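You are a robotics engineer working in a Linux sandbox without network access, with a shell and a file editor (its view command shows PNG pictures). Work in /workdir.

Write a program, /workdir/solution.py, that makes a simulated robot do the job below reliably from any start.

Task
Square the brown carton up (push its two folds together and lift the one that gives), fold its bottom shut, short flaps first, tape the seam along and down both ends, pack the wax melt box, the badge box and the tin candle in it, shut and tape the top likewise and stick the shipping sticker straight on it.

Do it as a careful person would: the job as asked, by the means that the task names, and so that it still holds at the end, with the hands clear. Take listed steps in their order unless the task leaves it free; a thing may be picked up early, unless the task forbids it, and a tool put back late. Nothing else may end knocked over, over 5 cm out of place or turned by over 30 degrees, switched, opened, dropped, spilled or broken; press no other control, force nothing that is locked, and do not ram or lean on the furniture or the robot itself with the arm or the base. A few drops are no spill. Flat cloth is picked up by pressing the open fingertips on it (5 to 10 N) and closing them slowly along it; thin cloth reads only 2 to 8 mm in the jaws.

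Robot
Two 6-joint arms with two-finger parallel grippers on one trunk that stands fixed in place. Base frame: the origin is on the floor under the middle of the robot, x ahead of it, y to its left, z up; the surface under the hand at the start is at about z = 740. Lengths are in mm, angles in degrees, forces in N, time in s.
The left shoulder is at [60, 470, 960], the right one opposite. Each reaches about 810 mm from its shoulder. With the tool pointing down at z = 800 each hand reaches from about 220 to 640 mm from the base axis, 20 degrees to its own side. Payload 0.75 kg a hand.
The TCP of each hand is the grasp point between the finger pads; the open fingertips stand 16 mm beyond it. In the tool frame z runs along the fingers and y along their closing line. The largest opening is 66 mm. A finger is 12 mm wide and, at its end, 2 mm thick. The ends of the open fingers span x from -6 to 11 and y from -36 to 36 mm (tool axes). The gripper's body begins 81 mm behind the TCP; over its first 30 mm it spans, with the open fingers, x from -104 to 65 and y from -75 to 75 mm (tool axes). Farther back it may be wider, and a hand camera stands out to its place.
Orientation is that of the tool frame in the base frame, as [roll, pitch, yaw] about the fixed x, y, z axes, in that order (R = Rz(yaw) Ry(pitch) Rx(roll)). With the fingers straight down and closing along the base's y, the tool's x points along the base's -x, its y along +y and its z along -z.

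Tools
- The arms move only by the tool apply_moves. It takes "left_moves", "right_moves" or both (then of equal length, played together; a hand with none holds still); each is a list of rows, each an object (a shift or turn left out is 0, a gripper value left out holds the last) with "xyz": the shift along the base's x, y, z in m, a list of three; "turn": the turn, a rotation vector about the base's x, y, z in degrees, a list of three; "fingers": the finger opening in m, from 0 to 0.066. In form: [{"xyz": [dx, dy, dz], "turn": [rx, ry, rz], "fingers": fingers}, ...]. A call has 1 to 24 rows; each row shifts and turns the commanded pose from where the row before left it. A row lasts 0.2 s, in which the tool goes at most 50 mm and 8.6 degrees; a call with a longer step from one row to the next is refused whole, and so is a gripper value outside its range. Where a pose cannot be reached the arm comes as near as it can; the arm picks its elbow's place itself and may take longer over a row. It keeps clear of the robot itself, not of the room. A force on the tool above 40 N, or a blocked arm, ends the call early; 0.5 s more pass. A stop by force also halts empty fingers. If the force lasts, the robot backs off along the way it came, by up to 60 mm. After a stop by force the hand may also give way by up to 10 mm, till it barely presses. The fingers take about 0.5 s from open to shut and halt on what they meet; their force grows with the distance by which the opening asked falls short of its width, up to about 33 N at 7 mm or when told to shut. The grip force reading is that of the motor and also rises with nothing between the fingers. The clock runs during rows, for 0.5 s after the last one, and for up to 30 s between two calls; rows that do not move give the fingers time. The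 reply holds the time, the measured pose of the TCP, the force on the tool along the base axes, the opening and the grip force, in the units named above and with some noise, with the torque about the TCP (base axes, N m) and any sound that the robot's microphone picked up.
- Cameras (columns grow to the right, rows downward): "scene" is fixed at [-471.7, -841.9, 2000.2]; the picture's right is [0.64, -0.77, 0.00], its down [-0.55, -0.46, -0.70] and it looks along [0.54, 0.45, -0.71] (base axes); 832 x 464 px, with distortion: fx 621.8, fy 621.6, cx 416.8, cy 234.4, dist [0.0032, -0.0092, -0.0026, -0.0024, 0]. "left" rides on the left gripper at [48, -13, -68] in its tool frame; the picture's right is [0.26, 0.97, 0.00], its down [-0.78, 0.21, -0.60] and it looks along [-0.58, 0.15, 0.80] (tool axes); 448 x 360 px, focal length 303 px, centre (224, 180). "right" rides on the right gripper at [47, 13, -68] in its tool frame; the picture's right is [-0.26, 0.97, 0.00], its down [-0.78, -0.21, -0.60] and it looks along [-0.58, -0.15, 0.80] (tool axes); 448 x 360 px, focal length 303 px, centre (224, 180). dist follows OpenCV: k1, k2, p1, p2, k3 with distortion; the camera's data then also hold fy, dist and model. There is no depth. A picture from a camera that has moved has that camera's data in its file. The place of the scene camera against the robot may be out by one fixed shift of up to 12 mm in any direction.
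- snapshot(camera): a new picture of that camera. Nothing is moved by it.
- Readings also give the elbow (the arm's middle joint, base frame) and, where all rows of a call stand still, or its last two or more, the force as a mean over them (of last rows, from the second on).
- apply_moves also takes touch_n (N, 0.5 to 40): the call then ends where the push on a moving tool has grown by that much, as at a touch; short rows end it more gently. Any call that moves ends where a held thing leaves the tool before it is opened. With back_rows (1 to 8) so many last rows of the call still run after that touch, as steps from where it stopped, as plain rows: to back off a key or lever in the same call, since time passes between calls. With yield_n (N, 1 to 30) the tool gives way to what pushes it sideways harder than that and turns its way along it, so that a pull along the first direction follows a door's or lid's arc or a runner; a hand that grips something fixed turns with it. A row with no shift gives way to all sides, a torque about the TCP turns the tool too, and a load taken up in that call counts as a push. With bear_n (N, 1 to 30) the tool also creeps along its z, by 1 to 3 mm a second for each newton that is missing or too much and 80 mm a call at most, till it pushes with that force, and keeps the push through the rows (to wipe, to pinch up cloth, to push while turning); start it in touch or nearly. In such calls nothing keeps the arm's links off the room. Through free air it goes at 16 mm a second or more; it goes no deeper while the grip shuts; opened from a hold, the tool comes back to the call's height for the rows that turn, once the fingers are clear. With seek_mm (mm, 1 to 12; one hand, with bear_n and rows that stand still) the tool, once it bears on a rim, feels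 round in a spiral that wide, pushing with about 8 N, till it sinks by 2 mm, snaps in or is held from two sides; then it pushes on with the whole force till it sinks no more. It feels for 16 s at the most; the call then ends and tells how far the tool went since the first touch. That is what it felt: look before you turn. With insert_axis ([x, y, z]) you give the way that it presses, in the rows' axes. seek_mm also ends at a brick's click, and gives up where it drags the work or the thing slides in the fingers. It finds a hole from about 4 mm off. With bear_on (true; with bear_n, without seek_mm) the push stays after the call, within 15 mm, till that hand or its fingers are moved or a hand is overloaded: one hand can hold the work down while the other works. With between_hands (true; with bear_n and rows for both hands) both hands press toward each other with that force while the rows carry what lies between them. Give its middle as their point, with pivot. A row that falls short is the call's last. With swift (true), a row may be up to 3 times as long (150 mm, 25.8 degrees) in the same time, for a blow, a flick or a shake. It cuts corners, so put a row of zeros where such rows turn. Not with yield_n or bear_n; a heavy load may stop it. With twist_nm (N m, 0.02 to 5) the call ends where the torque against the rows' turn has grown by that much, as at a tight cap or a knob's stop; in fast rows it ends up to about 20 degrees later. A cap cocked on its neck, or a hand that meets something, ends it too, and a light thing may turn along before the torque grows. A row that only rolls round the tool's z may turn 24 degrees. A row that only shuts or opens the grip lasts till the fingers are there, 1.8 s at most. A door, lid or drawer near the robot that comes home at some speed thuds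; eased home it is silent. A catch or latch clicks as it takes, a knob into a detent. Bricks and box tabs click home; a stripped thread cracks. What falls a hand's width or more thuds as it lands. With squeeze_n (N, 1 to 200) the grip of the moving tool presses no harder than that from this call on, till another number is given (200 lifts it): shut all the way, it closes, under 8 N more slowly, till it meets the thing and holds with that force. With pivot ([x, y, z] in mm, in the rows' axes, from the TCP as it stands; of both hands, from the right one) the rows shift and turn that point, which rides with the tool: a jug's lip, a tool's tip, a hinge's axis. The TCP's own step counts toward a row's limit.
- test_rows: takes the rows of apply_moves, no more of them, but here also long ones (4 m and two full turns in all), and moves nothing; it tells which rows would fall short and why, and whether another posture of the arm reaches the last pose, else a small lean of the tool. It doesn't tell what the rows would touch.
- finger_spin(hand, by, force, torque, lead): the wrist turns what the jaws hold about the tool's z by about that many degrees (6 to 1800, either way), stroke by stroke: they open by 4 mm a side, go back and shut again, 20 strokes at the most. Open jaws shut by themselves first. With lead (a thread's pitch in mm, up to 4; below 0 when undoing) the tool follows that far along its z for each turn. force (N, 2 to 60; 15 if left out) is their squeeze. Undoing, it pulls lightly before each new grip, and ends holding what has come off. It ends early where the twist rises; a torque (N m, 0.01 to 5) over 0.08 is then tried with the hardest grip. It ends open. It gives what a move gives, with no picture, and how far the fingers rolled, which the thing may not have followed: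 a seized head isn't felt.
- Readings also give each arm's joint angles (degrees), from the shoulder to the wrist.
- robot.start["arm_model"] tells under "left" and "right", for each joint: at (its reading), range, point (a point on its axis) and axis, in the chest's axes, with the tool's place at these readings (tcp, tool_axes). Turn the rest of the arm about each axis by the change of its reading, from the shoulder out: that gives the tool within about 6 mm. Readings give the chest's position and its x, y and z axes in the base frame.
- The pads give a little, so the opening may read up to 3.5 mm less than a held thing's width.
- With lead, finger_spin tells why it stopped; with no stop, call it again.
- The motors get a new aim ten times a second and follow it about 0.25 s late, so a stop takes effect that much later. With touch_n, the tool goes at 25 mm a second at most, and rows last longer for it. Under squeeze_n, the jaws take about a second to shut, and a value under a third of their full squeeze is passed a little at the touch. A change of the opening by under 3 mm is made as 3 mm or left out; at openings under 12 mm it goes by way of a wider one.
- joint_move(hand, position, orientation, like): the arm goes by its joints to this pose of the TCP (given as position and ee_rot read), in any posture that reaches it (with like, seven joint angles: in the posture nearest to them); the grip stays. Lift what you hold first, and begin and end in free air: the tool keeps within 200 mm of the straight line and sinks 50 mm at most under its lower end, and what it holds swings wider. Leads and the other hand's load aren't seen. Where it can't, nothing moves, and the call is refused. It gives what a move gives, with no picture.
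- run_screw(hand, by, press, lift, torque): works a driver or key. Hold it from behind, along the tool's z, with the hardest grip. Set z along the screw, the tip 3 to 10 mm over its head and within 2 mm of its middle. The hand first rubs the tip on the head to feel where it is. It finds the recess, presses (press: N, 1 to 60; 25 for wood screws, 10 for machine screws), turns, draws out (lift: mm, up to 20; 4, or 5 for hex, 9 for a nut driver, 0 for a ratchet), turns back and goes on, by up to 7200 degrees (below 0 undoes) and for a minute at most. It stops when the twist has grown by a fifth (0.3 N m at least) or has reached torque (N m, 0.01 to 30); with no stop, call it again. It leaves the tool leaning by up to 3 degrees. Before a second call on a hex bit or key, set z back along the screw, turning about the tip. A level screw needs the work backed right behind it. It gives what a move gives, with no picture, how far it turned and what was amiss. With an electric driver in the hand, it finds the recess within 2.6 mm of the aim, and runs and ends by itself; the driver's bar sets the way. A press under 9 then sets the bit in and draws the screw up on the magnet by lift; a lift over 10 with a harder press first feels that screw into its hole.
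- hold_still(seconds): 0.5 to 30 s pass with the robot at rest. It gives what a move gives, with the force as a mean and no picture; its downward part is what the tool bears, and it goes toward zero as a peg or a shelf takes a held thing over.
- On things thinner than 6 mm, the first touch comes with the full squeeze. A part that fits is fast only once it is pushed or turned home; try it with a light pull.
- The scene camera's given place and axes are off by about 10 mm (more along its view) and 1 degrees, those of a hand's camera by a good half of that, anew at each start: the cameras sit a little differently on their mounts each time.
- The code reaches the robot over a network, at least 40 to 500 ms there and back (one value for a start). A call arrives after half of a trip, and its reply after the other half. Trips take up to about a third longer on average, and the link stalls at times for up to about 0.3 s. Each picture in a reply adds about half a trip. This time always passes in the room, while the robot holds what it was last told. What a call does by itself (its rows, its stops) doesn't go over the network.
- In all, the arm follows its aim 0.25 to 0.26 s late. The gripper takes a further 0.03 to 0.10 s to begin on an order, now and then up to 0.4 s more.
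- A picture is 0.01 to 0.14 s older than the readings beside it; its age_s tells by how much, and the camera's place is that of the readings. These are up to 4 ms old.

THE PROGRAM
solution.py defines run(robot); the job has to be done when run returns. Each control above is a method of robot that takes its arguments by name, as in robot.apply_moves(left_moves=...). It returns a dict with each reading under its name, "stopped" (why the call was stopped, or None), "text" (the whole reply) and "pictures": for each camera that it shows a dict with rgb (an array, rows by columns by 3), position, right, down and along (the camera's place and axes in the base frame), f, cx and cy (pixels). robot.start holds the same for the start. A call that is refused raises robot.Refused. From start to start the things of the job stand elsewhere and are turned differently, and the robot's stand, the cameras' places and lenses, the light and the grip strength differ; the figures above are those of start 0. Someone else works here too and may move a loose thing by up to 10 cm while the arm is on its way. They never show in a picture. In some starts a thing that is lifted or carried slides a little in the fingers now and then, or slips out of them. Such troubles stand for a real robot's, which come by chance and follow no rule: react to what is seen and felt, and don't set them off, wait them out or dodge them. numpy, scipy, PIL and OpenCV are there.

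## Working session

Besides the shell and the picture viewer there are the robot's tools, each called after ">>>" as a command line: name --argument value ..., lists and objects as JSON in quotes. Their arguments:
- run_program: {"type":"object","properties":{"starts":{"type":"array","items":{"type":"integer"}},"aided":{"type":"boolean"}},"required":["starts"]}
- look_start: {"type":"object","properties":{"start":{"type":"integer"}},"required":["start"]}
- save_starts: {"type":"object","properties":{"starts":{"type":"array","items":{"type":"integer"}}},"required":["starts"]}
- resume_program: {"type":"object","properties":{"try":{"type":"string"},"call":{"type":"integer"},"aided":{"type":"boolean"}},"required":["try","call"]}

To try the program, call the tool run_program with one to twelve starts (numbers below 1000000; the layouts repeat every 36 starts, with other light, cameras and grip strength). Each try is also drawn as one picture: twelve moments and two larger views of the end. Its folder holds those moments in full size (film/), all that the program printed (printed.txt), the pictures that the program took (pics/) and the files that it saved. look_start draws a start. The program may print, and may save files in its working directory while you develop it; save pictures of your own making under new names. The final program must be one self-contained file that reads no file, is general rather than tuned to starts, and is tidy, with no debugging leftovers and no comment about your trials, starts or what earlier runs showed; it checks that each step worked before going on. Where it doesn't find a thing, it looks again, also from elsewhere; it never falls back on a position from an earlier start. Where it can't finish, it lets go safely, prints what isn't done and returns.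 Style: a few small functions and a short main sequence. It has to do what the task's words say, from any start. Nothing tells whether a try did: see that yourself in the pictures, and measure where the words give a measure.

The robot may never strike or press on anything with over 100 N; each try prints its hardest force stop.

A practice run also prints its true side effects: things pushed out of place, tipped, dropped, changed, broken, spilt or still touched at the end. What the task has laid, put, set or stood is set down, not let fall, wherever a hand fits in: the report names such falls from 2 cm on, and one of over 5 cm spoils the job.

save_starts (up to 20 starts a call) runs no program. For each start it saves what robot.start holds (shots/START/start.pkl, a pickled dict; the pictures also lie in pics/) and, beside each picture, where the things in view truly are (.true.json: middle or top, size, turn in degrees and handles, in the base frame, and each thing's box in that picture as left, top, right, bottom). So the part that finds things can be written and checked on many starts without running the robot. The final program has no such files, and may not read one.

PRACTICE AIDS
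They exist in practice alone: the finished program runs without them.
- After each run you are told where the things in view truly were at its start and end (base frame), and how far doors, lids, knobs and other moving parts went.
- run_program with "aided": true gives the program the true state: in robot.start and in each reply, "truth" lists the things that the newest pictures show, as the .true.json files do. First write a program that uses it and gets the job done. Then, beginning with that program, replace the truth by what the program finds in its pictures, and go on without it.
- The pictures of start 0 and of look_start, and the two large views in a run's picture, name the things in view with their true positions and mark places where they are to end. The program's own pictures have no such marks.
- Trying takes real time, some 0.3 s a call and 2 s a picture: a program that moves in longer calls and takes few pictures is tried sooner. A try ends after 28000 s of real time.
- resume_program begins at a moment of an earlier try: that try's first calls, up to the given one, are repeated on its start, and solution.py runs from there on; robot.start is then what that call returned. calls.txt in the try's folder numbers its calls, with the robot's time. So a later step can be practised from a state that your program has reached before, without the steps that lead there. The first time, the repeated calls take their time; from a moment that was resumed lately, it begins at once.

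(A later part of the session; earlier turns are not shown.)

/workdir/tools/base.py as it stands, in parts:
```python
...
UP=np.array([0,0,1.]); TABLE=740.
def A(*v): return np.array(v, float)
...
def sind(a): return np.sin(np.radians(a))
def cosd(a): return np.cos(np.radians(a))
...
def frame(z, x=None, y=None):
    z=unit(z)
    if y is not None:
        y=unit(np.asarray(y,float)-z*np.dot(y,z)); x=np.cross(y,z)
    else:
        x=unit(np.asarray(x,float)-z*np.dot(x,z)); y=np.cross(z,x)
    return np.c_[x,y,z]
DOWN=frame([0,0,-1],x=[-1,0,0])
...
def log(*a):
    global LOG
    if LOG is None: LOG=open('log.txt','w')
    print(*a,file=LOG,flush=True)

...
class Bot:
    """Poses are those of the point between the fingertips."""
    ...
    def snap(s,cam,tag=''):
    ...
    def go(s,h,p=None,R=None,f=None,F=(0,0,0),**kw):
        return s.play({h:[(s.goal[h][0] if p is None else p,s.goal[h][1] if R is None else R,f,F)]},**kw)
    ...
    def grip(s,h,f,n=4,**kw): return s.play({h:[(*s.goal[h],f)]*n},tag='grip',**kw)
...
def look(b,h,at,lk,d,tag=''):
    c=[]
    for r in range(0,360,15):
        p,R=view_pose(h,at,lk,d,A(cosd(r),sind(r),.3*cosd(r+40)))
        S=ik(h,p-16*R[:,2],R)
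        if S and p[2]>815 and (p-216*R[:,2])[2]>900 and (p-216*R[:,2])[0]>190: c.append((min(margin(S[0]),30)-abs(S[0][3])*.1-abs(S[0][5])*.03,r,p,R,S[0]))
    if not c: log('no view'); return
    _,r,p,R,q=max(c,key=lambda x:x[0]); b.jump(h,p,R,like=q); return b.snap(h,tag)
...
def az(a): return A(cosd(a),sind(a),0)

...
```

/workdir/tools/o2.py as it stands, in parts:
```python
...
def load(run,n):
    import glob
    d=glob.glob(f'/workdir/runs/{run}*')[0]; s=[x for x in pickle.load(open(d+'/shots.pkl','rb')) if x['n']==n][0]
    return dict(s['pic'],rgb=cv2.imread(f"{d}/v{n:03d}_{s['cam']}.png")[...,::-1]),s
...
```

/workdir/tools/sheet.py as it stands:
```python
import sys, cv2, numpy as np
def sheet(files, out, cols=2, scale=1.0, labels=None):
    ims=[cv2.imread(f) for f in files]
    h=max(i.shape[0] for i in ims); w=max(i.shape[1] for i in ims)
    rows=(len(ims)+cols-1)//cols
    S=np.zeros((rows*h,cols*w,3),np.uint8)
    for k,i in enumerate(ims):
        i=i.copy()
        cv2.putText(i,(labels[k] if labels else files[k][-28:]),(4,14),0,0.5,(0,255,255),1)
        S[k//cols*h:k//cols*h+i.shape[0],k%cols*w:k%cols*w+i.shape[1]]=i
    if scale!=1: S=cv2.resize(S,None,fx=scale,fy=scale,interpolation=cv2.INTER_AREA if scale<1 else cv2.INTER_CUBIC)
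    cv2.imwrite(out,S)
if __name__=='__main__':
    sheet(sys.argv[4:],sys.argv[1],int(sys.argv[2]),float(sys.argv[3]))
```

```bash
cd /workdir/tools && for f in e39 tp e44 e45 e46 e47 e48 e50 e51 e53; do echo "#### $f"; cat $f.py; done
```

```text
#### e39
GG=gun_grasp(0,-1,-185); GG=(GG[0]+A(0,0,-4),GG[1])
def run(robot):
    global GG
    b=Bot(robot); B=truth_box(b)
    u=unit(B['R'][:,0]*A(1,1,0)); w=np.cross(UP,u); c=B['c']*A(1,1,0)+920.5*UP
    Rg=rot(UP,7); o=A(456,-646,769)+Rg@A(141.5,-50.5,0); p,R=held(GG,o,Rg)
    b.go('right',A(400,-400,1040),DOWN,50); b.jump('right',p+200*UP,R)
    b.go('right',p+60*UP,R,50,free=True)
    b.go('right',p+30*UP,R,50,free=True); b.go('right',p,R,50,step=15,free=True)
    b.grip('right',0,6); gun_in_hand(b)
    P=raise_path(GG,o,Rg,gunR(-az(-55),80),shift=A(40,120,0))
    b.play({'right':P[1:4]},step=20,turn=5,tag='raise'); gunlog(b,'right')
    if b.play({'right':P[4:]},step=20,turn=5,tag='raise') or b.last['right_opening']<10: gunlog(b,'right'); return
    if b.go('right',*held(GG,c+150*u-170*w-20*UP,gunR(-az(-25),90)),free=True,tag='upright'): return
    la=rot(UP,150)@u; RL=frame(-la*sind(40)-UP*cosd(40),x=la)
    b.go('left',c-40*u+130*UP,RL,66,free=True)
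    b.go('left',c-40*u+60*UP,RL,66,free=True)
    b.go('left',c-40*u+3*UP,F=-8*UP,step=8)
    b.go('left',F=-16*UP); B=truth_box(b)
    u=unit(B['R'][:,0]*A(1,1,0)); w=np.cross(UP,u); c=B['c']*A(1,1,0)+920.5*UP
    G=lambda a,z,al,F=(0,0,0):(*held(GG,c+a*u+z*UP,gunR(-u,al)),None,F)
    b.play({'right':[G(150,-20,88)]},free=True); b.play({'right':[G(150,-55,88)]},free=True);  b.play({'right':[G(140,-50,88)]},free=True,step=5)
    for i in range(2):
        o,Rg=see_gun(b); p,R=b.pose('right'); GG=(Rg.T@(p-o),Rg.T@R); log('GG',GG[0],rotvec(GG[1]@gun_grasp(0,-1)[1].T),'roller',A((o-c)@u,(o-c)@w,(o-c)[2]))
        b.play({'right':[G(135-i*4,-50,88)]},free=True,step=5)
    b.GG=GG; b.box=u,w,c; b.keep()
#### tp
class Tp:
    def __init__(s,b):
        global GG
        s.b=b; GG=b.GG; s.u,s.w,s.c=b.box; s.dw=getattr(b,'dw',0)
    def G(s,a,z,al,F=(0,0,0)): return (*held(GG,s.c+a*s.u+z*UP+s.dw*s.w,gunR(-s.u,al)),None,np.asarray(F,float))
    def loc(s,o): return A((o-s.c)@s.u,(o-s.c)@s.w,(o-s.c)[2])
    def Mz(s): return s.b.pose('right')[1][:,2]@s.b.last['right_ft_torque']
    def mv(s,a,z,al,F=(0,0,0),see=True,step=5,**kw):
        b=s.b; b.dw=s.dw; st=b.play({'right':[s.G(a,z,al,F)]},step=step,turn=3,quiet=True,**kw); p,R=b.pose('right'); o=p-R@GG[1].T@GG[0]
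        t=see_gun(b) if see else None
        log(b.n,f'{a} {z} {al}',np.round(A(np.dot(F,s.u),F[2]),1),'read',s.loc(o),'true',s.loc(t[0]) if t else '','F',b.force('right'),'Mz %.2f'%s.Mz(),'op',b.last['right_opening'])
        s.dw-=.6*s.loc(o)[1]
        return 'heard' in b.last['text']
    def nY(s,al): return -gunR(-s.u,al)[:,1]
#### e44
def run(robot):
    global GG
    b=Bot(robot); GG=b.GG; u,w,c=b.box
    G=lambda a,z,al,F=(0,0,0):(*held(GG,c+a*u+z*UP,gunR(-u,al)),None,F)
    loc=lambda o:A((o-c)@u,(o-c)@w,(o-c)[2])
    def mv(*P,tag='',step=5,see=True,**kw):
        b.play({'right':list(P)},step=step,turn=3,quiet=True,**kw); p,R=b.pose('right'); o=p-R@GG[1].T@GG[0]
        t=see_gun(b) if see else None
        log(b.n,tag,'read',loc(o),'true',loc(t[0]) if t else '','F',b.force('right'),'Mz %.2f'%(R[:,2]@b.last['right_ft_torque']),'op',b.last['right_opening'])
        return 'heard' in b.last['text']
    nY=lambda al:-gunR(-u,al)[:,1]
    for F in (3,5,6,7,8,9,10,11,12,14,16):
        if mv(G(120.5,-50,90,F*nY(90)),tag=f'F{F}',see=F%2): break
        if mv(G(120.5,-47,90,F*nY(90)),G(120.5,-50,90,F*nY(90)),tag=f'F{F} roll',see=0): break
    F+=1
    for a,z,al in ((120.5,-40,90),(120.5,-30,90),(120.5,-20,90),(120.5,-10,88),(120.5,-3,85)): mv(G(a,z,al,F*nY(al)),tag=f'{a} {z} {al}')
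    b.go('left',F=(0,0,0)); b.by('left',A(-30,20,40),step=10); b.by('left',A(0,200,30))
    look(b,'left',c+108*u-30*UP,A(-.35,-1,-.55),230)
#### e45
class Tp:
    def __init__(s,b):
        global GG
        s.b=b; GG=b.GG; s.u,s.w,s.c=b.box; s.dw=getattr(b,'dw',0)
    def G(s,a,z,al,F=(0,0,0)): return (*held(GG,s.c+a*s.u+z*UP+s.dw*s.w,gunR(-s.u,al)),None,np.asarray(F,float))
    def loc(s,o): return A((o-s.c)@s.u,(o-s.c)@s.w,(o-s.c)[2])
    def Mz(s): return s.b.pose('right')[1][:,2]@s.b.last['right_ft_torque']
    def mv(s,a,z,al,F=(0,0,0),see=True,step=5,**kw):
        b=s.b; b.dw=s.dw; st=b.play({'right':[s.G(a,z,al,F)]},step=step,turn=3,quiet=True,**kw); p,R=b.pose('right'); o=p-R@GG[1].T@GG[0]
        t=see_gun(b) if see else None
        log(b.n,f'{a} {z} {al}',np.round(A(np.dot(F,s.u),F[2]),1),'read',s.loc(o),'true',s.loc(t[0]) if t else '','F',b.force('right'),'Mz %.2f'%s.Mz(),'op',b.last['right_opening'])
        s.dw-=.6*s.loc(o)[1]
        return 'heard' in b.last['text']
    def nY(s,al): return -gunR(-s.u,al)[:,1]
def run(robot):
    b=Bot(robot); t=Tp(b); u,w,c=b.box; t.dw=-5
    t.mv(120.5,5,78,5*t.nY(78)); t.mv(114,13,70,1.5*t.nY(70)); t.mv(102,14,66); t.mv(98,12,66,-5*UP); t.mv(90,12,66,-8*UP); t.mv(75,12,66,-8*UP); t.mv(62,12,66,-8*UP)
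    b.go('left',F=(0,0,0)); b.by('left',A(-10,10,30),step=10); b.by('left',A(0,130,10))
    RL=frame(-w*sind(50)-UP*cosd(50),x=-w)
    b.go('left',c+58*w+40*UP-10*u,RL,66,free=True); b.go('left',c+58*w+3*UP-10*u,F=-6*UP,step=8); b.go('left',F=-12*UP)
    B=truth_box(b); u=unit(B['R'][:,0]*A(1,1,0)); w=np.cross(UP,u); c=B['c']*A(1,1,0)+920.5*UP; b.box=u,w,c; t.u,t.w,t.c=b.box
    for a,al in ((40,60),(10,54),(-20,48),(-50,42),(-80,38),(-95,36)): t.mv(a,12,al,-7*UP)
    truth_box(b)
#### e46
class Tp:
    def __init__(s,b):
        global GG
        s.b=b; GG=b.GG; s.u,s.w,s.c=b.box; s.dw=getattr(b,'dw',0)
    def G(s,a,z,al,F=(0,0,0)): return (*held(GG,s.c+a*s.u+z*UP+s.dw*s.w,gunR(-s.u,al)),None,np.asarray(F,float))
    def loc(s,o): return A((o-s.c)@s.u,(o-s.c)@s.w,(o-s.c)[2])
    def Mz(s): return s.b.pose('right')[1][:,2]@s.b.last['right_ft_torque']
    def mv(s,a,z,al,F=(0,0,0),see=True,step=5,**kw):
        b=s.b; b.dw=s.dw; st=b.play({'right':[s.G(a,z,al,F)]},step=step,turn=3,quiet=True,**kw); p,R=b.pose('right'); o=p-R@GG[1].T@GG[0]
        t=see_gun(b) if see else None
        log(b.n,f'{a} {z} {al}',np.round(A(np.dot(F,s.u),F[2]),1),'read',s.loc(o),'true',s.loc(t[0]) if t else '','F',b.force('right'),'Mz %.2f'%s.Mz(),'op',b.last['right_opening'])
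        s.dw-=.6*s.loc(o)[1]
        return 'heard' in b.last['text']
    def nY(s,al): return -gunR(-s.u,al)[:,1]
def run(robot):
    b=Bot(robot); t=Tp(b); u,w,c=b.box
    t.mv(-95,10,36,-11*UP,see=0); b.snap('scene')
    t.mv(-60,10,40,-11*UP,see=0); b.snap('scene')
    t.mv(-20,10,46,-11*UP,see=0); b.snap('scene')
    t.mv(40,10,52,-11*UP,see=0); b.snap('scene')
    t.mv(-20,10,46,-11*UP,see=0); b.snap('scene')
    t.mv(-60,10,40,-11*UP,see=0); b.snap('scene')
    t.mv(-100,10,36,-11*UP); b.snap('scene')
#### e47
class Tp:
    def __init__(s,b):
        global GG
        s.b=b; GG=b.GG; s.u,s.w,s.c=b.box; s.dw=getattr(b,'dw',0)
    def G(s,a,z,al,F=(0,0,0)): return (*held(GG,s.c+a*s.u+z*UP+s.dw*s.w,gunR(-s.u,al)),None,np.asarray(F,float))
    def loc(s,o): return A((o-s.c)@s.u,(o-s.c)@s.w,(o-s.c)[2])
    def Mz(s): return s.b.pose('right')[1][:,2]@s.b.last['right_ft_torque']
    def mv(s,a,z,al,F=(0,0,0),see=True,step=5,**kw):
        b=s.b; b.dw=s.dw; st=b.play({'right':[s.G(a,z,al,F)]},step=step,turn=3,quiet=True,**kw); p,R=b.pose('right'); o=p-R@GG[1].T@GG[0]
        t=see_gun(b) if see else None
        log(b.n,f'{a} {z} {al}',np.round(A(np.dot(F,s.u),F[2]),1),'read',s.loc(o),'true',s.loc(t[0]) if t else '','F',b.force('right'),'Mz %.2f'%s.Mz(),'op',b.last['right_opening'])
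        s.dw-=.6*s.loc(o)[1]
        return 'heard' in b.last['text']
    def nY(s,al): return -gunR(-s.u,al)[:,1]
def run(robot):
    b=Bot(robot); t=Tp(b); u,w,c=b.box
    for a,z,al,F in ((-112,10,34,-11*UP),(-122,10,32,-10*UP),(-130,10,30,-7*UP),(-132,4,30,-2*UP),(-130,-8,30,2*u),(-128,-12,30,4*u),(-128,-12,30,6*u),(-128,-12,30,8*u),(-128,-25,30,8*u),(-128,-40,30,8*u),(-128,-55,30,8*u)):
        t.mv(a,z,al,F)
#### e48
class Tp:
    def __init__(s,b):
        global GG
        s.b=b; GG=b.GG; s.u,s.w,s.c=b.box; s.dw=getattr(b,'dw',0)
    def G(s,a,z,al,F=(0,0,0)): return (*held(GG,s.c+a*s.u+z*UP+s.dw*s.w,gunR(-s.u,al)),None,np.asarray(F,float))
    def loc(s,o): return A((o-s.c)@s.u,(o-s.c)@s.w,(o-s.c)[2])
    def Mz(s): return s.b.pose('right')[1][:,2]@s.b.last['right_ft_torque']
    def mv(s,a,z,al,F=(0,0,0),see=True,step=5,**kw):
        b=s.b; b.dw=s.dw; st=b.play({'right':[s.G(a,z,al,F)]},step=step,turn=3,quiet=True,**kw); p,R=b.pose('right'); o=p-R@GG[1].T@GG[0]
        t=see_gun(b) if see else None
        log(b.n,f'{a} {z} {al}',np.round(A(np.dot(F,s.u),F[2]),1),'read',s.loc(o),'true',s.loc(t[0]) if t else '','F',b.force('right'),'Mz %.2f'%s.Mz(),'op',b.last['right_opening'])
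        s.dw-=.6*s.loc(o)[1]
        return 'heard' in b.last['text']
    def nY(s,al): return -gunR(-s.u,al)[:,1]
def run(robot):
    b=Bot(robot); t=Tp(b); u,w,c=b.box
    for al in (32,36,40,44,48,52,56,60,64):
        t.mv(-128,-48,al,4*u,see=al%8==0)
        if 'snap' in b.last['text']: break
    t.mv(-140,-48,al); t.mv(-160,-30,al); t.mv(-170,30,al); t.mv(-170,80,al,step=20)
    b.go('left',F=(0,0,0)); b.by('left',A(0,10,40),step=10); b.by('left',A(0,150,30)); b.by('right',A(100,-250,0)); b.snap('scene')
    look(b,'left',c-108*u-30*UP,A(.6,-.7,-.7),230)
    look(b,'left',c+108*u-30*UP,A(-.35,-1,-.55),230); truth_box(b)
#### e50
def run(robot):
    b=Bot(robot); u,w,c=b.box
    b.go('left',A(400,200,1000),DOWN)
    o,Rg=see_gun(b,('scene','right','left')); p,R=b.pose('right'); G=(Rg.T@(p-o),Rg.T@R); log('GG',G[0],rotvec(G[1]@gun_grasp(0,-1)[1].T))
    Rg=rot(UP,7); o=A(456,-580,769)+Rg@A(141.5,-50.5,0)
    P=raise_path(G,o,Rg,gunR(-az(-55),80),shift=A(40,60,0))
    log(trace('right',[b.goal['right']]+P[::-1],b.q('right')))
    b.play({'right':P[-1:]}); b.play({'right':P[::-1]},step=20,turn=5,tag='lay')
    b.grip('right',50); b.tool['right']=A(0,0,16); b.load['right']=(0,np.zeros(3)); b.by('right',120*UP,f=66)
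    B=truth_box(b); u=unit(B['R'][:,0]*A(1,1,0)); w=np.cross(UP,u); c=B['c']*A(1,1,0)+866*UP
    def pose(h,ph,d,up=0,sg=1):
        s=SIDE[h]; return c+s*w*(78.5+d)+up*UP,rot(w,sg*ph)@frame(-s*w,x=sx[h]*u)
    best=[]
    for sg in (1,-1):
        sc={}; sx={}; Q={}
        for h in SIDE:
            r=[]
            for k in (1,-1):
                sx[h]=k; m,q=trace(h,[pose(h,a,0,55,sg) for a in range(0,181,30)]); r.append((m,k,q)); log(sg,h,k,m,q[0],q[-1])
#### e51
def run(robot):
    b=Bot(robot)
    for h in SIDE: b.bias[h]*=0
    B=truth_box(b); u=unit(B['R'][:,0]*A(1,1,0)); w=np.cross(UP,u); c=B['c']*A(1,1,0)+866*UP; c1=A(385,-70,0)
    def pose(h,ph,d=0,up=0,F=0):
        s=SIDE[h]; be=12*(1-ph/90); z=740+max(108*sind(ph)+126*cosd(ph),108*sind(ph)-54*cosd(ph))+up
        cc=c+(c1-c)*ph/180; cc[2]=z
        return cc+s*w*(78.5+d+max(11*sind(be),-6*sind(be))),rot(w,ph)@frame(-s*w*cosd(be)-UP*sind(be),x=UP),66,-s*w*F
    for h in SIDE:
        m,q=trace(h,[pose(h,a,0,20)[:2] for a in range(0,181,15)]); log(h,m,q[0],q[len(q)//2],q[-1],b.q(h))
        p,R=pose(h,0,70,80)[:2]; b.jump(h,p,R,like=q[0])
    b.play({h:[pose(h,0,20)] for h in SIDE},free=True)
    b.play({h:[pose(h,0,0)] for h in SIDE},step=8)
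    b.play({h:[pose(h,0,0,F=9)] for h in SIDE},step=8); truth_box(b)
    for a in (0,45,90,135,180):
        b.play({h:[pose(h,x,0,20,9) for x in range(max(0,a-30),a+1,15)] for h in SIDE},step=20,turn=6,tag=f'ph{a}'); truth_box(b)
    b.play({h:[pose(h,180,0,-3,9)] for h in SIDE},step=8); truth_box(b)
    b.play({h:[pose(h,180,0,0,0),pose(h,180,25,0,0),pose(h,180,40,170,0)] for h in SIDE},step=15); truth_box(b)
    B=truth_box(b); u=-unit(B['R'][:,0]*A(1,1,0)); w=np.cross(UP,u); c=B['c']*A(1,1,0)+845*UP; log(u)
    def at(h,ph,r=58,off=7): s=SIDE[h]; return c+s*w*75+r*(-s*w*sind(ph)+UP*cosd(ph))+off*(s*w*cosd(ph)+UP*sind(ph))
    RS={h:frame(-s*w*sind(28)-UP*cosd(28),x=-s*w) for h,s in SIDE.items()}
    for h in SIDE:
        p=at(h,0,off=-25)+60*UP+SIDE[h]*w*30; m,Q=trace(h,[(p,RS[h])]+[(at(h,a),RS[h]) for a in (0,-45,-90)]); log(h,m,Q[0],b.q(h)); b.jump(h,p+SIDE[h]*w*60,RS[h],like=Q[0]); b.go(h,p,f=0,free=True)
    b.play({h:[(at(h,0,off=-22),RS[h],0)] for h in SIDE},free=True,step=15); truth_box(b)
    F={h:0 for h in SIDE}
    for a in (-8,-16,-28,-40,-52,-64,-76,-88,-100,-112):
        n={h:s*w*cosd(a)+UP*sind(a) for h,s in SIDE.items()}
        b.play({h:[(at(h,a,off=-np.interp(a,[-28,0],[4,16])),RS[h],0,n[h]*(min(7,-a/2)+F[h]))] for h in SIDE},step=8,tag=f'ph{a}')
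        for h in SIDE: F[h]=np.clip(F[h]+.3*(b.goal[h][0]-b.at(h))@n[h],-4,7)
        if a in (-16,-40,-64,-88,-112): truth_box(b)
    robot.hold_still(seconds=15)
    b.play({h:[(at(h,a,off=-6),RS[h]) for a in (-100,-85,-70,-55)]+[(at(h,-45)+A(0,10*SIDE[h],90),RS[h])] for h in SIDE},step=10); truth_box(b)
    robot.hold_still(seconds=20); truth_box(b)
#### e53
def run(robot):
    b=Bot(robot)
    for h in SIDE: b.bias[h]*=0
    b.snap('scene'); t=b.T['shipping sticker']; c=A(*t['centre']); d=az(t['yaw']+90); n=np.cross(UP,d); g=c-45*d; L=25
    z=d*cosd(L)-UP*sind(L); opts=[]
    for k in (1,-1):
        R=frame(z,x=k*n); m,Q=trace('left',[(g-60*z,R),(g,R),(g-100*d+150*UP,R),(A(340,-70,960),R)]); log(k,m,Q[0],Q[-1]); opts.append((m,k,R,Q[0]))
    m,k,R,q=max(opts,key=lambda x:x[0])
    b.go('right',A(400,-350,1100),DOWN,66); look(b,'right',g+A(-20,0,20),A(0,1,-.45),430)
    b.jump('left',g-60*z+120*UP,R,like=q); b.go('left',g-45*z,R,30,free=True); b.go('left',g-25*z,free=True); b.go('left',g,step=10); b.trim('left'); b.snap('left'); b.snap('right')
    b.grip('left',0,6); b.snap('left'); b.snap('right'); log(b.T['shipping sticker'])
    for dd in (A(-10,0,3),A(-20,0,5),A(-30,0,10),A(-40,0,20),A(-20,0,60)):
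        b.by('left',dd,step=8); b.snap('right'); log(b.T['shipping sticker'])
    b.snap('left'); b.snap('scene')
```

```bash
cd /workdir && ls runs/072* runs/072*/film && tools/lg 072 | tail -30; cat shots/33/*scene*.true.json 2>/dev/null | head -80; ls shots/33 shots/33/*
```

```text
runs/072_start33:
calls.txt
film
film.png
log.txt
pics
printed.txt
shots.pkl
solution.py
states.pkl
v001_scene.png
v004_right.png
v012_left.png
v013_right.png
v015_left.png
v016_right.png
v018_right.png
v020_right.png
v022_right.png
v024_right.png
v026_right.png
v027_left.png
v028_scene.png

runs/072_start33/film:
00_450s.png
01_450s.png
02_450s.png
03_450s.png
04_450s.png
05_450s.png
06_450s.png
07_474s.png
08_474s.png
09_474s.png
10_474s.png
11_474s.png
[3] jump right [459.2 -3.6 1009.1] e [0.3 -1.6 11.7] q [49 21 81 4 32 -90] 
 [4] snap right bbf=90 btf=2 bw=90 fbf=90 ftf=0 lbf=90 lw=90 rbf=90 rtf=-0 rw=90 ([400.0, -147.0, 866.0], -1.0, 90)
[5] jump left [456. 290.8 959. ] e [1.3 0.8 -1.4] q [42 -1 135 -105 39 40] 
[6] l [468. 289.7 834.6] e [-0.3 -0.3 0.5] F [-1 1 1] op 29.9 q [40 24 136 -130 51 73]
[7] l [485.6 290.4 825.3] e [-0.8 0.4 -0.3] F [-2 1 1] op 29.9 q [38 27 133 -134 50 75]
[8] l [508.1 289.2 813.8] e [-0.9 -0.8 -1.2] F [-2 0 0] op 29.9 q [36 31 129 -136 49 75]
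 trim l 2 [1.1 1.6 1. ]
 [12] snap left bbf=90 bw=90 fbf=90 ftf=0 lbf=90 lw=90 rbf=90 rtf=-0 rw=90 ([400.0, -147.0, 866.0], -1.0, 90)
 [13] snap right bbf=90 bw=90 fbf=90 ftf=0 lbf=90 lw=90 rbf=90 rtf=-0 rw=90 ([400.0, -147.0, 866.0], -1.0, 90)
[14] grip l [510.9 291.9 817.7] e [1.9 1.9 2.7] F [-2 0 6] op 0.0 q [35 31 129 -136 50 73]
 [15] snap left bbf=90 bw=90 fbf=90 ftf=0 lbf=90 lw=90 rbf=90 rtf=-0 rw=90 ([400.0, -147.0, 866.0], -1.0, 90)
 [16] snap right bbf=90 bw=90 fbf=90 ftf=0 lbf=90 lw=90 rbf=90 rtf=-0 rw=90 ([400.0, -147.0, 866.0], -1.0, 90)
{'name': 'shipping sticker', 'centre': [555.0, 290.0, 823.0], 'size': [76.0, 114.0, 0.0], 'yaw': -90.0, 'tilt': 0, 'foot_top_z': [815.0, 830.0]}
[17] l [501.2 292.3 820.1] e [2.2 2.3 2.1] F [5 -2 -5] op 0.0 q [36 29 130 -135 50 74]
 [18] snap right bbf=90 bw=90 fbf=90 ftf=0 lbf=90 lw=90 rbf=90 rtf=-0 rw=90 ([400.0, -147.0, 866.0], -1.0, 90)
{'name': 'shipping sticker', 'centre': [546.0, 291.0, 824.0], 'size': [76.0, 114.0, 0.0], 'yaw': -89.0, 'tilt': 3, 'foot_top_z': [815.0, 833.0]}
[19] l [480.9 290.9 823.8] e [1.9 0.9 0.8] F [2 -1 -2] op 0.0 q [39 28 134 -133 52 75]
 [20] snap right bbf=90 bw=90 fbf=90 ftf=0 lbf=90 lw=90 rbf=90 rtf=-0 rw=90 ([400.0, -147.0, 866.0], -1.0, 90)
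{'name': 'shipping sticker', 'centre': [525.0, 289.0, 826.0], 'size': [76.0, 114.0, 0.0], 'yaw': -89.0, 'tilt': 8, 'foot_top_z': [815.0, 837.0]}
[21] l [450.7 291.5 834.3] e [1.7 1.5 1.3] F [1 -1 -2] op 0.0 q [43 24 139 -130 54 76]
 [22] snap right bbf=90 bw=90 fbf=90 ftf=0 lbf=90 lw=90 rbf=90 rtf=-0 rw=90 ([400.0, -147.0, 866.0], -1.0, 90)
{'name': 'shipping sticker', 'centre': [494.0, 290.0, 831.0], 'size': [76.0, 114.0, 0.0], 'yaw': -89.0, 'tilt': 16, 'foot_top_z': [815.0, 848.0]}
[23] l [411.2 291. 854.1] e [2.2 1. 1.1] F [1 -1 -2] op 0.0 q [49 17 145 -122 55 73]
 [24] snap right bbf=90 bw=90 fbf=90 ftf=0 lbf=90 lw=90 rbf=90 rtf=-0 rw=90 ([400.0, -147.0, 866.0], -1.0, 90)
{'name': 'shipping sticker', 'centre': [447.0, 289.0, 835.0], 'size': [76.0, 114.0, 0.0], 'yaw': -89.0, 'tilt': 36, 'foot_top_z': [803.0, 867.0]}
[25] l [388.7 291.4 913.8] e [-0.3 1.4 0.8] F [2 -1 -2] op 0.0 q [53 1 147 -108 50 57]
 [26] snap right bbf=90 bw=90 fbf=90 ftf=0 lbf=90 lw=90 rbf=90 rtf=-0 rw=90 ([400.0, -147.0, 866.0], -1.0, 90)
{'name': 'shipping sticker', 'centre': [424.0, 291.0, 894.0], 'size': [76.0, 114.0, 0.0], 'yaw': -89.0, 'tilt': 37, 'foot_top_z': [861.0, 927.0]}
 [27] snap left bbf=90 btf=2 bw=90 fbf=90 lbf=90 lw=90 rbf=90 rtf=-0 rw=90 ([400.0, -147.0, 866.0], -1.0, 90)
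 [28] snap scene bbf=90 btf=2 bw=90 fbf=90 lbf=90 lw=90 rbf=90 rtf=-0 rw=90 ([400.0, -147.0, 866.0], -1.0, 90)
shots/33/start.pkl

shots/33:
pics
start.pkl

shots/33/pics:
000_left.json
000_left.png
000_left.true.json
000_right.json
000_right.png
000_right.true.json
000_scene.json
000_scene.png
000_scene.true.json
```

View /workdir/runs/072_start33/film.png

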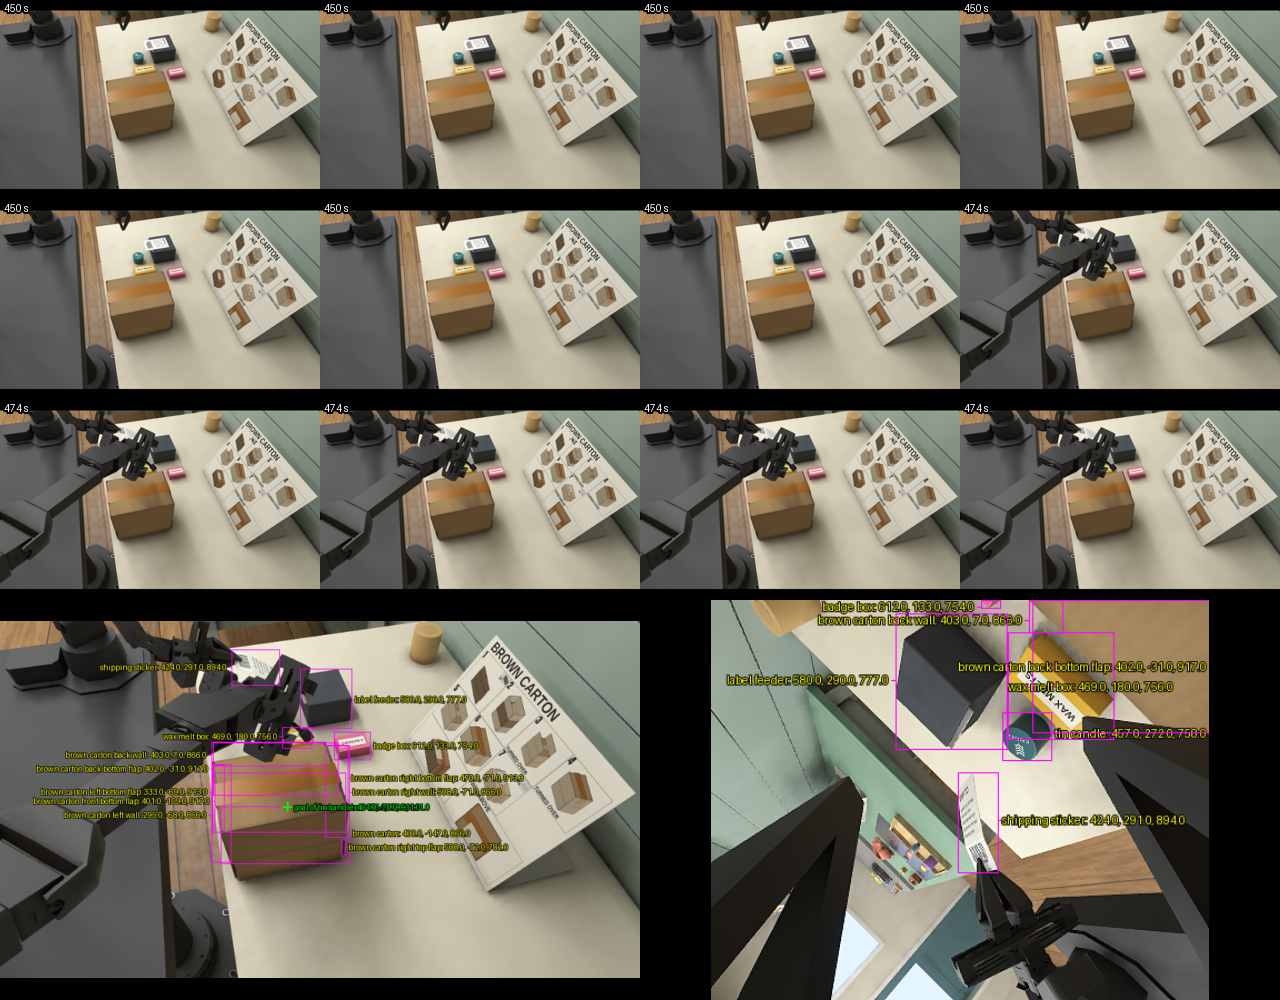

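```bash
cd /workdir && python3 -c "
import json
for c in ('scene','left','right'):
    for t in json.load(open(f'shots/33/pics/000_{c}.true.json')) if isinstance(json.load(open(f'shots/33/pics/000_{c}.true.json')),list) else json.load(open(f'shots/33/pics/000_{c}.true.json')).get('things',[]):
        if c=='scene': print(t)
"; tail -5 runs/072*/calls.txt; cat runs/072*/printed.txt | tail -5
```

```text
{'name': 'brown carton', 'centre': [469.0, -5.0, 742.0], 'size': [210.0, 101.0, 4.0], 'yaw': -90.0, 'tilt': 0, 'foot_top_z': [740.0, 743.0]}
{'name': 'wax melt box', 'centre': [469.0, 180.0, 756.0], 'size': [100.0, 52.0, 32.0], 'yaw': 0.0, 'tilt': 0, 'foot_top_z': [740.0, 772.0], 'box': [346, 137, 405, 178]}
{'name': 'brown carton inside', 'top': [424.0, -5.0, 818.0], 'size': [198.0, 138.0], 'yaw': -90.0}
{'name': 'badge box', 'centre': [612.0, 133.0, 754.0], 'size': [75.0, 50.0, 28.0], 'yaw': 179.0, 'tilt': 0, 'foot_top_z': [740.0, 768.0], 'box': [434, 144, 481, 180]}
{'name': 'tin candle', 'centre': [457.0, 272.0, 758.0], 'size': [54.0, 54.0, 36.0], 'yaw': 40.0, 'tilt': 0, 'foot_top_z': [740.0, 776.0], 'box': [345, 108, 373, 140]}
{'name': 'shipping sticker', 'centre': [554.0, 290.0, 815.0], 'size': [76.0, 114.0, 0.0], 'yaw': -90.0, 'tilt': 0, 'foot_top_z': [814.0, 816.0], 'box': [372, 70, 440, 105]}
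{'name': 'brown carton front bottom flap', 'centre': [380.0, -5.0, 742.0], 'handles': [[350.0, 29.0, 742.0]], 'moves': 'turns', 'axis': [0.0, 1.0, 0.0], 'pivot': [418.0, -5.0, 742.0], 'now': 0.0, 'shut_open': [90.0, 0.0], 'box': [316, 208, 375, 276]}
{'name': 'brown carton back bottom flap', 'centre': [380.0, -155.0, 751.0], 'handles': [[350.0, -189.0, 751.0]], 'moves': 'turns', 'axis': [0.0, -1.0, 0.0], 'pivot': [418.0, -155.0, 751.0], 'now': 0.0, 'shut_open': [90.0, 0.0], 'box': [329, 266, 408, 399]}
{'name': 'brown carton left bottom flap', 'centre': [384.0, 25.0, 748.0], 'handles': [[354.0, 1.0, 749.0]], 'moves': 'turns', 'axis': [0.0, -1.0, 0.03], 'pivot': [422.0, 25.0, 748.0], 'now': 0.0, 'shut_open': [90.0, 0.0], 'box': [318, 198, 378, 274]}
{'name': 'label feeder', 'centre': [580.0, 290.0, 777.0], 'size': [120.0, 118.0, 75.0], 'yaw': -90.0, 'tilt': 0, 'foot_top_z': [740.0, 815.0], 'box': [383, 62, 457, 139]}
{'name': 'brown carton right bottom flap', 'centre': [384.0, -185.0, 744.0], 'handles': [[354.0, -161.0, 744.0]], 'moves': 'turns', 'axis': [0.0, 1.0, -0.03], 'pivot': [422.0, -185.0, 744.0], 'now': -0.0, 'shut_open': [90.0, 0.0], 'box': [357, 386, 407, 399]}
{'name': 'brown carton left wall', 'centre': [469.0, 25.0, 748.0], 'moves': 'turns', 'axis': [-1.0, 0.0, 0.0], 'pivot': [469.0, -50.0, 749.0], 'now': 2.0, 'shut_open': [90.0, 0.0], 'box': [360, 187, 435, 264]}
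{'name': 'brown carton back wall', 'centre': [469.0, -155.0, 751.0], 'moves': 'turns', 'axis': [-1.0, 0.0, 0.0], 'pivot': [469.0, -260.0, 749.0], 'now': 178.0, 'shut_open': [90.0, 0.0], 'box': [375, 252, 478, 388]}
{'name': 'brown carton right wall', 'centre': [469.0, -185.0, 744.0], 'moves': 'turns', 'axis': [-1.0, 0.0, 0.0], 'pivot': [469.0, -110.0, 743.0], 'now': 2.0, 'shut_open': [90.0, 0.0], 'box': [411, 371, 475, 389]}
{'name': 'brown carton left top flap', 'centre': [554.0, 25.0, 748.0], 'handles': [[584.0, 25.0, 748.0]], 'moves': 'turns', 'axis': [0.0, 1.0, -0.03], 'pivot': [516.0, 25.0, 748.0], 'now': 0.0, 'shut_open': [90.0, 0.0], 'box': [412, 180, 478, 252]}
{'name': 'brown carton front top flap', 'centre': [558.0, -5.0, 742.0], 'handles': [[588.0, -5.0, 742.0]], 'moves': 'turns', 'axis': [0.0, -1.0, 0.0], 'pivot': [520.0, -5.0, 742.0], 'now': 0.0, 'shut_open': [90.0, 0.0], 'box': [436, 182, 480, 253]}
401 471.6 s snapshot
402 473.8 s apply_moves
403 473.8 s snapshot
404 473.9 s snapshot
405 474.0 s snapshot
```

```bash
cd /workdir && ls runs/058*/ | head -50; ls view | head -50
```

```text
D.pkl
calls.txt
film
film.png
log.txt
pics
printed.txt
shots.pkl
solution.py
states.pkl
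v002_scene.png
v003_left.png
v013_left.png
v015_left.png
v016_scene.png
a.png
b.png
cal.pkl
```

```bash
cd /workdir && python3 -c "
import cv2,numpy as np
im=cv2.imread('runs/072_start33/film/00_450s.png'); print(im.shape)
h,w=im.shape[:2]
c=im[int(h*.0):int(h*.95),int(w*.6):]
c=cv2.resize(c,None,fx=2.2,fy=2.2,interpolation=cv2.INTER_CUBIC); print(c.shape)
cv2.imwrite('view/a.png',c)"
```

```text
(400, 640, 3)
(836, 563, 3)
```

View /workdir/view/a.png

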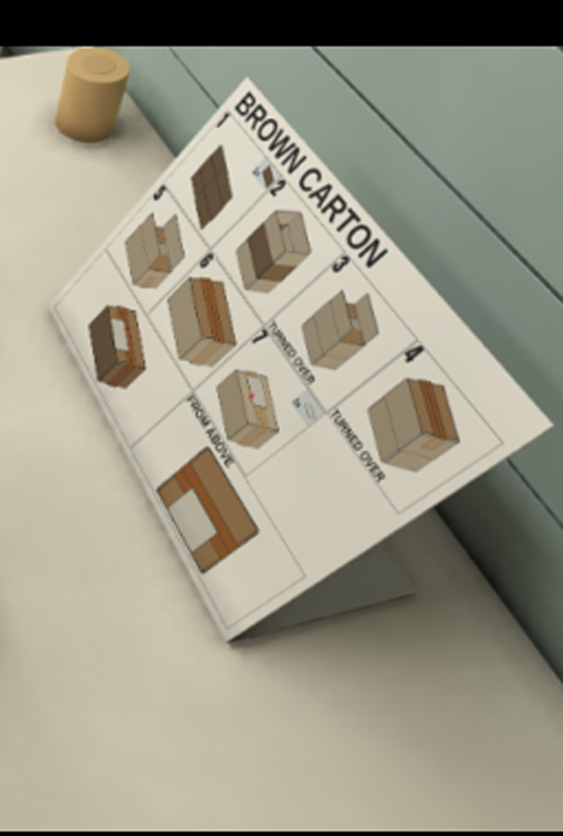

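```bash
cd /workdir && cat > tools/e54.py <<'E'
def run(robot):
    b=Bot(robot)
    u=az(-1); w=np.cross(UP,u); c=A(401,-70,920.5)+30*w
    R0=b.goal['left'][1]; k=np.sign(R0[:,0]@w)
    RL=lambda L:frame(u*cosd(L)-UP*sind(L),x=k*w)
    def see(tag=''):
        b.T={}; b.snap('right'); t=b.T.get('shipping sticker')
        if t: log('   ',tag,np.round(A((t['centre']-c)@u,(t['centre']-c)@w,(t['centre']-c)[2])),t['yaw'],t['tilt'],t['foot_top_z'])
    b.go('right',A(400,-350,1100),DOWN,66); look(b,'right',c+20*UP,A(0,1,-.3),260)
    b.go('left',A(370,200,1010),RL(30)); b.go('left',c-25*u+85*UP,RL(30),free=True); see()
    for a,z in ((-25,65),(-25,55),(-28,45),(-34,35),(-39,25),(-42,15),(-44,8),(-45,3)):
        b.go('left',c+a*u+z*UP,step=6); see(f'{a} {z}')
    b.grip('left',8); see('open')
    for a,z in ((-52,6),(-60,10),(-75,20),(-100,40)):
        b.go('left',c+a*u+z*UP,step=6); see(f'{a} {z}')
    b.snap('scene')
E
tools/mk e54 072 405
```

```text
call 405 time 474.0 state of 473.8
```

>>> resume_program --try "072_start33" --call 405 --aided true

```text
start 33: the program ran to its end; ended at 500 s after 33 calls; force stops 0; side effects: order sticker is still touched; picture: runs/073_start33/film.png
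truly, at the start (base frame, mm): brown carton middle [469.0, -5.0, 742.0], turned -90.0 degrees; wax melt box middle [469.0, 180.0, 756.0], turned 0.0 degrees; brown carton inside top [424.0, -5.0, 818.0], turned -90.0 degrees; badge box middle [612.0, 133.0, 754.0], turned 179.0 degrees; tin candle middle [457.0, 272.0, 758.0], turned 40.0 degrees; shipping sticker middle [554.0, 290.0, 815.0], turned -90.0 degrees; brown carton front bottom flap middle [380.0, -5.0, 742.0], turned to 0.0 degrees (shut 90.0, open 0.0); brown carton back bottom flap middle [380.0, -155.0, 751.0], turned to 0.0 degrees (shut 90.0, open 0.0); brown carton left bottom flap middle [384.0, 25.0, 748.0], turned to 0.0 degrees (shut 90.0, open 0.0); label feeder middle [580.0, 290.0, 777.0], turned -90.0 degrees; brown carton right bottom flap middle [384.0, -185.0, 744.0], turned to -0.0 degrees (shut 90.0, open 0.0); brown carton left wall middle [469.0, 25.0, 748.0], turned to 2.0 degrees (shut 90.0, open 0.0); brown carton back wall middle [469.0, -155.0, 751.0], turned to 178.0 degrees (shut 90.0, open 0.0); brown carton right wall middle [469.0, -185.0, 744.0], turned to 2.0 degrees (shut 90.0, open 0.0); brown carton left top flap middle [554.0, 25.0, 748.0], turned to 0.0 degrees (shut 90.0, open 0.0); brown carton front top flap middle [558.0, -5.0, 742.0], turned to 0.0 degrees (shut 90.0, open 0.0)
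truly, at the end (base frame, mm): brown carton middle [355.0, -136.0, 866.0], turned 13.0 degrees; wax melt box middle [469.0, 180.0, 756.0], turned 0.0 degrees; brown carton inside top [337.0, -61.0, 911.0], turned 13.0 degrees; badge box middle [612.0, 133.0, 754.0], turned 179.0 degrees; tin candle middle [457.0, 272.0, 758.0], turned 40.0 degrees; shipping sticker middle [340.0, -27.0, 946.0], turned -75.0 degrees; brown carton back bottom flap middle [329.0, -23.0, 917.0], turned to 90.3 degrees (shut 90.0, open 0.0); brown carton left bottom flap middle [270.0, -77.0, 913.0], turned to 90.0 degrees (shut 90.0, open 0.0); brown carton front bottom flap middle [346.0, -98.0, 917.0], turned to 90.2 degrees (shut 90.0, open 0.0); brown carton right bottom flap middle [404.0, -45.0, 913.0], turned to 90.0 degrees (shut 90.0, open 0.0); brown carton left wall middle [233.0, -85.0, 866.0], turned to 89.8 degrees (shut 90.0, open 0.0); brown carton right wall middle [441.0, -36.0, 866.0], turned to 89.8 degrees (shut 90.0, open 0.0); brown carton back top flap middle [320.0, 14.0, 778.0], turned to 0.3 degrees (shut 90.0, open 0.0); brown carton front top flap middle [355.0, -135.0, 778.0], turned to 0.5 degrees (shut 90.0, open 0.0)
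truly, parts that move: brown carton front bottom flap turns from 90 (shut) to 0 (open) degrees: 0 at the start, 0 to 90.2 on the way, 90.2 at the end; brown carton back bottom flap turns from 90 (shut) to 0 (open) degrees: 0 at the start, 0 to 90.3 on the way, 90.3 at the end; brown carton left bottom flap turns from 90 (shut) to 0 (open) degrees: 0 at the start, 0 to 90 on the way, 90 at the end; brown carton right bottom flap turns from 90 (shut) to 0 (open) degrees: -0 at the start, -0 to 90 on the way, 90 at the end; brown carton left wall turns from 90 (shut) to 0 (open) degrees: 2 at the start, 2 to 89.8 on the way, 89.8 at the end; brown carton back wall turns from 90 (shut) to 0 (open) degrees: 178 at the start, 90.2 to 178 on the way, 90.2 at the end; brown carton right wall turns from 90 (shut) to 0 (open) degrees: 2 at the start, 2 to 89.8 on the way, 89.8 at the end; brown carton left top flap turns from 90 (shut) to 0 (open) degrees: 0 at the start, 0 to 0 on the way, 0 at the end
```

```bash
cd /workdir && tools/lg 073 | grep -v snap; python3 tools/show.py - 4 1400 right
```

```text
[1] r [399. -350.1 1099.3] e [-1. -0.1 -0.7] F [-3 0 -2] op 65.8 q [19 1 78 0 101 19]
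[2] jump right [406.6 -192.5 1013.9] e [1.3 -2.3 6.9] q [22 8 94 38 72 -88] 
[4] l [372.6 204.1 1009.2] e [2.6 4.1 -0.8] F [0 -1 -2] op 0.0 q [65 -5 125 -72 55 17]
[5] l [375.5 -34.6 1000.4] e [-1. 4.9 -5.1] F [-1 4 0] op 0.0 q [76 36 65 -61 72 2]
 [4. 8. 54.] -89.0 44 [937.0, 1012.0]
[7] l [377.4 -41.7 986.8] e [0.9 -2.1 1.3] F [-2 0 1] op 0.0 q [76 38 65 -63 71 4]
 -25 65 [7. 1. 40.] -89.0 43 [924.0, 998.0]
[9] l [377.5 -42.1 977.5] e [1. -2.5 2. ] F [1 -1 0] op 0.0 q [76 39 65 -63 70 5]
 -25 55 [8. 1. 34.] -89.0 40 [919.0, 989.0]
[11] l [375.5 -41.5 967.3] e [2. -2. 1.8] F [0 -1 2] op 0.0 q [76 39 67 -63 69 7]
 -28 45 [10. 1. 28.] -89.0 33 [919.0, 979.0]
[13] l [369.7 -41.7 957.4] e [2.2 -2.3 1.9] F [0 -1 2] op 0.0 q [77 39 68 -64 69 9]
 -34 35 [7. 1. 24.] -89.0 26 [919.0, 969.0]
[15] l [364.8 -42.4 948.1] e [2.3 -3.1 2.6] F [0 1 1] op 0.0 q [77 40 69 -65 69 11]
 -39 25 [4. 1. 18.] -89.0 21 [919.0, 960.0]
[17] l [362.1 -40.8 936.7] e [2.5 -1.5 1.2] F [1 -1 1] op 0.0 q [77 40 71 -65 68 12]
 -42 15 [2. 2. 14.] -89.0 14 [919.0, 949.0]
[19] l [360.1 -40.5 930. ] e [2.5 -1.3 1.5] F [0 0 0] op 0.0 q [77 41 71 -65 68 13]
 -44 8 [1. 2. 10.] -89.0 4 [919.0, 942.0]
[21] l [360.1 -41.1 926.8] e [3.6 -1.8 3.3] F [0 -1 2] op 0.0 q [77 41 71 -66 68 14]
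 -45 3 [1. 2. 8.] -90.0 1 [919.0, 938.0]
[23] grip l [358.8 -41. 923.1] e [2.3 -1.8 -0.4] F [0 2 1] op 8.1 q [78 41 71 -66 68 14]
 open [-1. 1. 4.] -90.0 0 [919.0, 930.0]
[25] l [351.9 -39.9 926.8] e [2.3 -0.8 0.3] F [2 -6 -3] op 8.1 q [78 41 72 -65 69 14]
 -52 6 [-9. 3. 6.] -89.0 0 [919.0, 935.0]
[27] l [344.3 -40. 930.4] e [2.7 -1.1 -0.1] F [0 -5 -2] op 8.1 q [79 40 72 -65 70 14]
 -60 10 [-17. 4. 8.] -88.0 0 [919.0, 939.0]
[29] l [329.4 -39.4 939.6] e [2.8 -0.7 -0.9] F [0 -4 -2] op 8.3 q [81 39 72 -64 72 14]
 -75 20 [-32. 5. 16.] -85.0 1 [920.0, 955.0]
[31] l [303.3 -39. 960.5] e [1.8 -0.7 -0. ] F [0 -3 -1] op 8.1 q [84 36 73 -63 75 13]
 -100 40 [-62. 12. 26.] -75.0 43 [919.0, 973.0]
```

View /workdir/view/a.png

```text
read_image /workdir/view/a.png failed: ret.returncode=1, ret.stderr=b'convert: the picture is 5600x4480 pixels; each side may be at most 4096\n'
```

```bash
cd /workdir && cat tools/show.py; python3 tools/show.py - 4 330 right
```

```text
import sys,glob,os
sys.path.insert(0,'/workdir/tools')
from sheet import sheet
import cv2,numpy as np
# usage: show.py [run|-] cols width n n n ...   (n: picture numbers; 'all', 'scene', 'left', 'right')
run=sorted(glob.glob('/workdir/runs/*'))[-1] if sys.argv[1]=='-' else glob.glob(f'/workdir/runs/{sys.argv[1]}*')[0]
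cols=int(sys.argv[2]); W=int(sys.argv[3]); fs=sorted(glob.glob(run+'/v*_*.png')); sel=[]
for a in sys.argv[4:]:
    if a=='all': sel+=[f for f in fs if '/000_' not in f]
    elif a=='film': sel+=sorted(glob.glob(run+'/film/*.png'))
    elif a in('scene','left','right'): sel+=[f for f in fs if a in os.path.basename(f) and '/000_' not in f]
    elif '-' in a:
        lo,hi=a.rstrip('slr').split('-'); c=a[-1] if a[-1] in 'slr' else ''
        sel+=[f for f in fs if int(lo)<=int(os.path.basename(f).split('_')[0][1:])<=int(hi) and os.path.basename(f).split('_')[1].startswith(c)]
    else: sel+=[f for f in fs if int(os.path.basename(f).split('_')[0][1:])==int(a)]
ims=[]
for f in sel:
    i=cv2.imread(f); h=int(W*(0.56 if all('scene' in g or 'film' in g for g in sel) else 0.8)); k=min(W/i.shape[1],h/i.shape[0])
    i=cv2.resize(i,None,fx=k,fy=k,interpolation=cv2.INTER_AREA if k<1 else cv2.INTER_CUBIC)
    o=np.zeros((h,W,3),np.uint8); o[:min(h,i.shape[0]),:min(W,i.shape[1])]=i[:h,:W]
    cv2.putText(o,os.path.basename(f)[:-4],(3,14),0,0.5,(0,255,255),1); ims.append(o)
while len(ims)%cols: ims.append(ims[0]*0)
cv2.imwrite('/workdir/view/a.png',np.vstack([np.hstack(ims[i:i+cols]) for i in range(0,len(ims),cols)]))
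```

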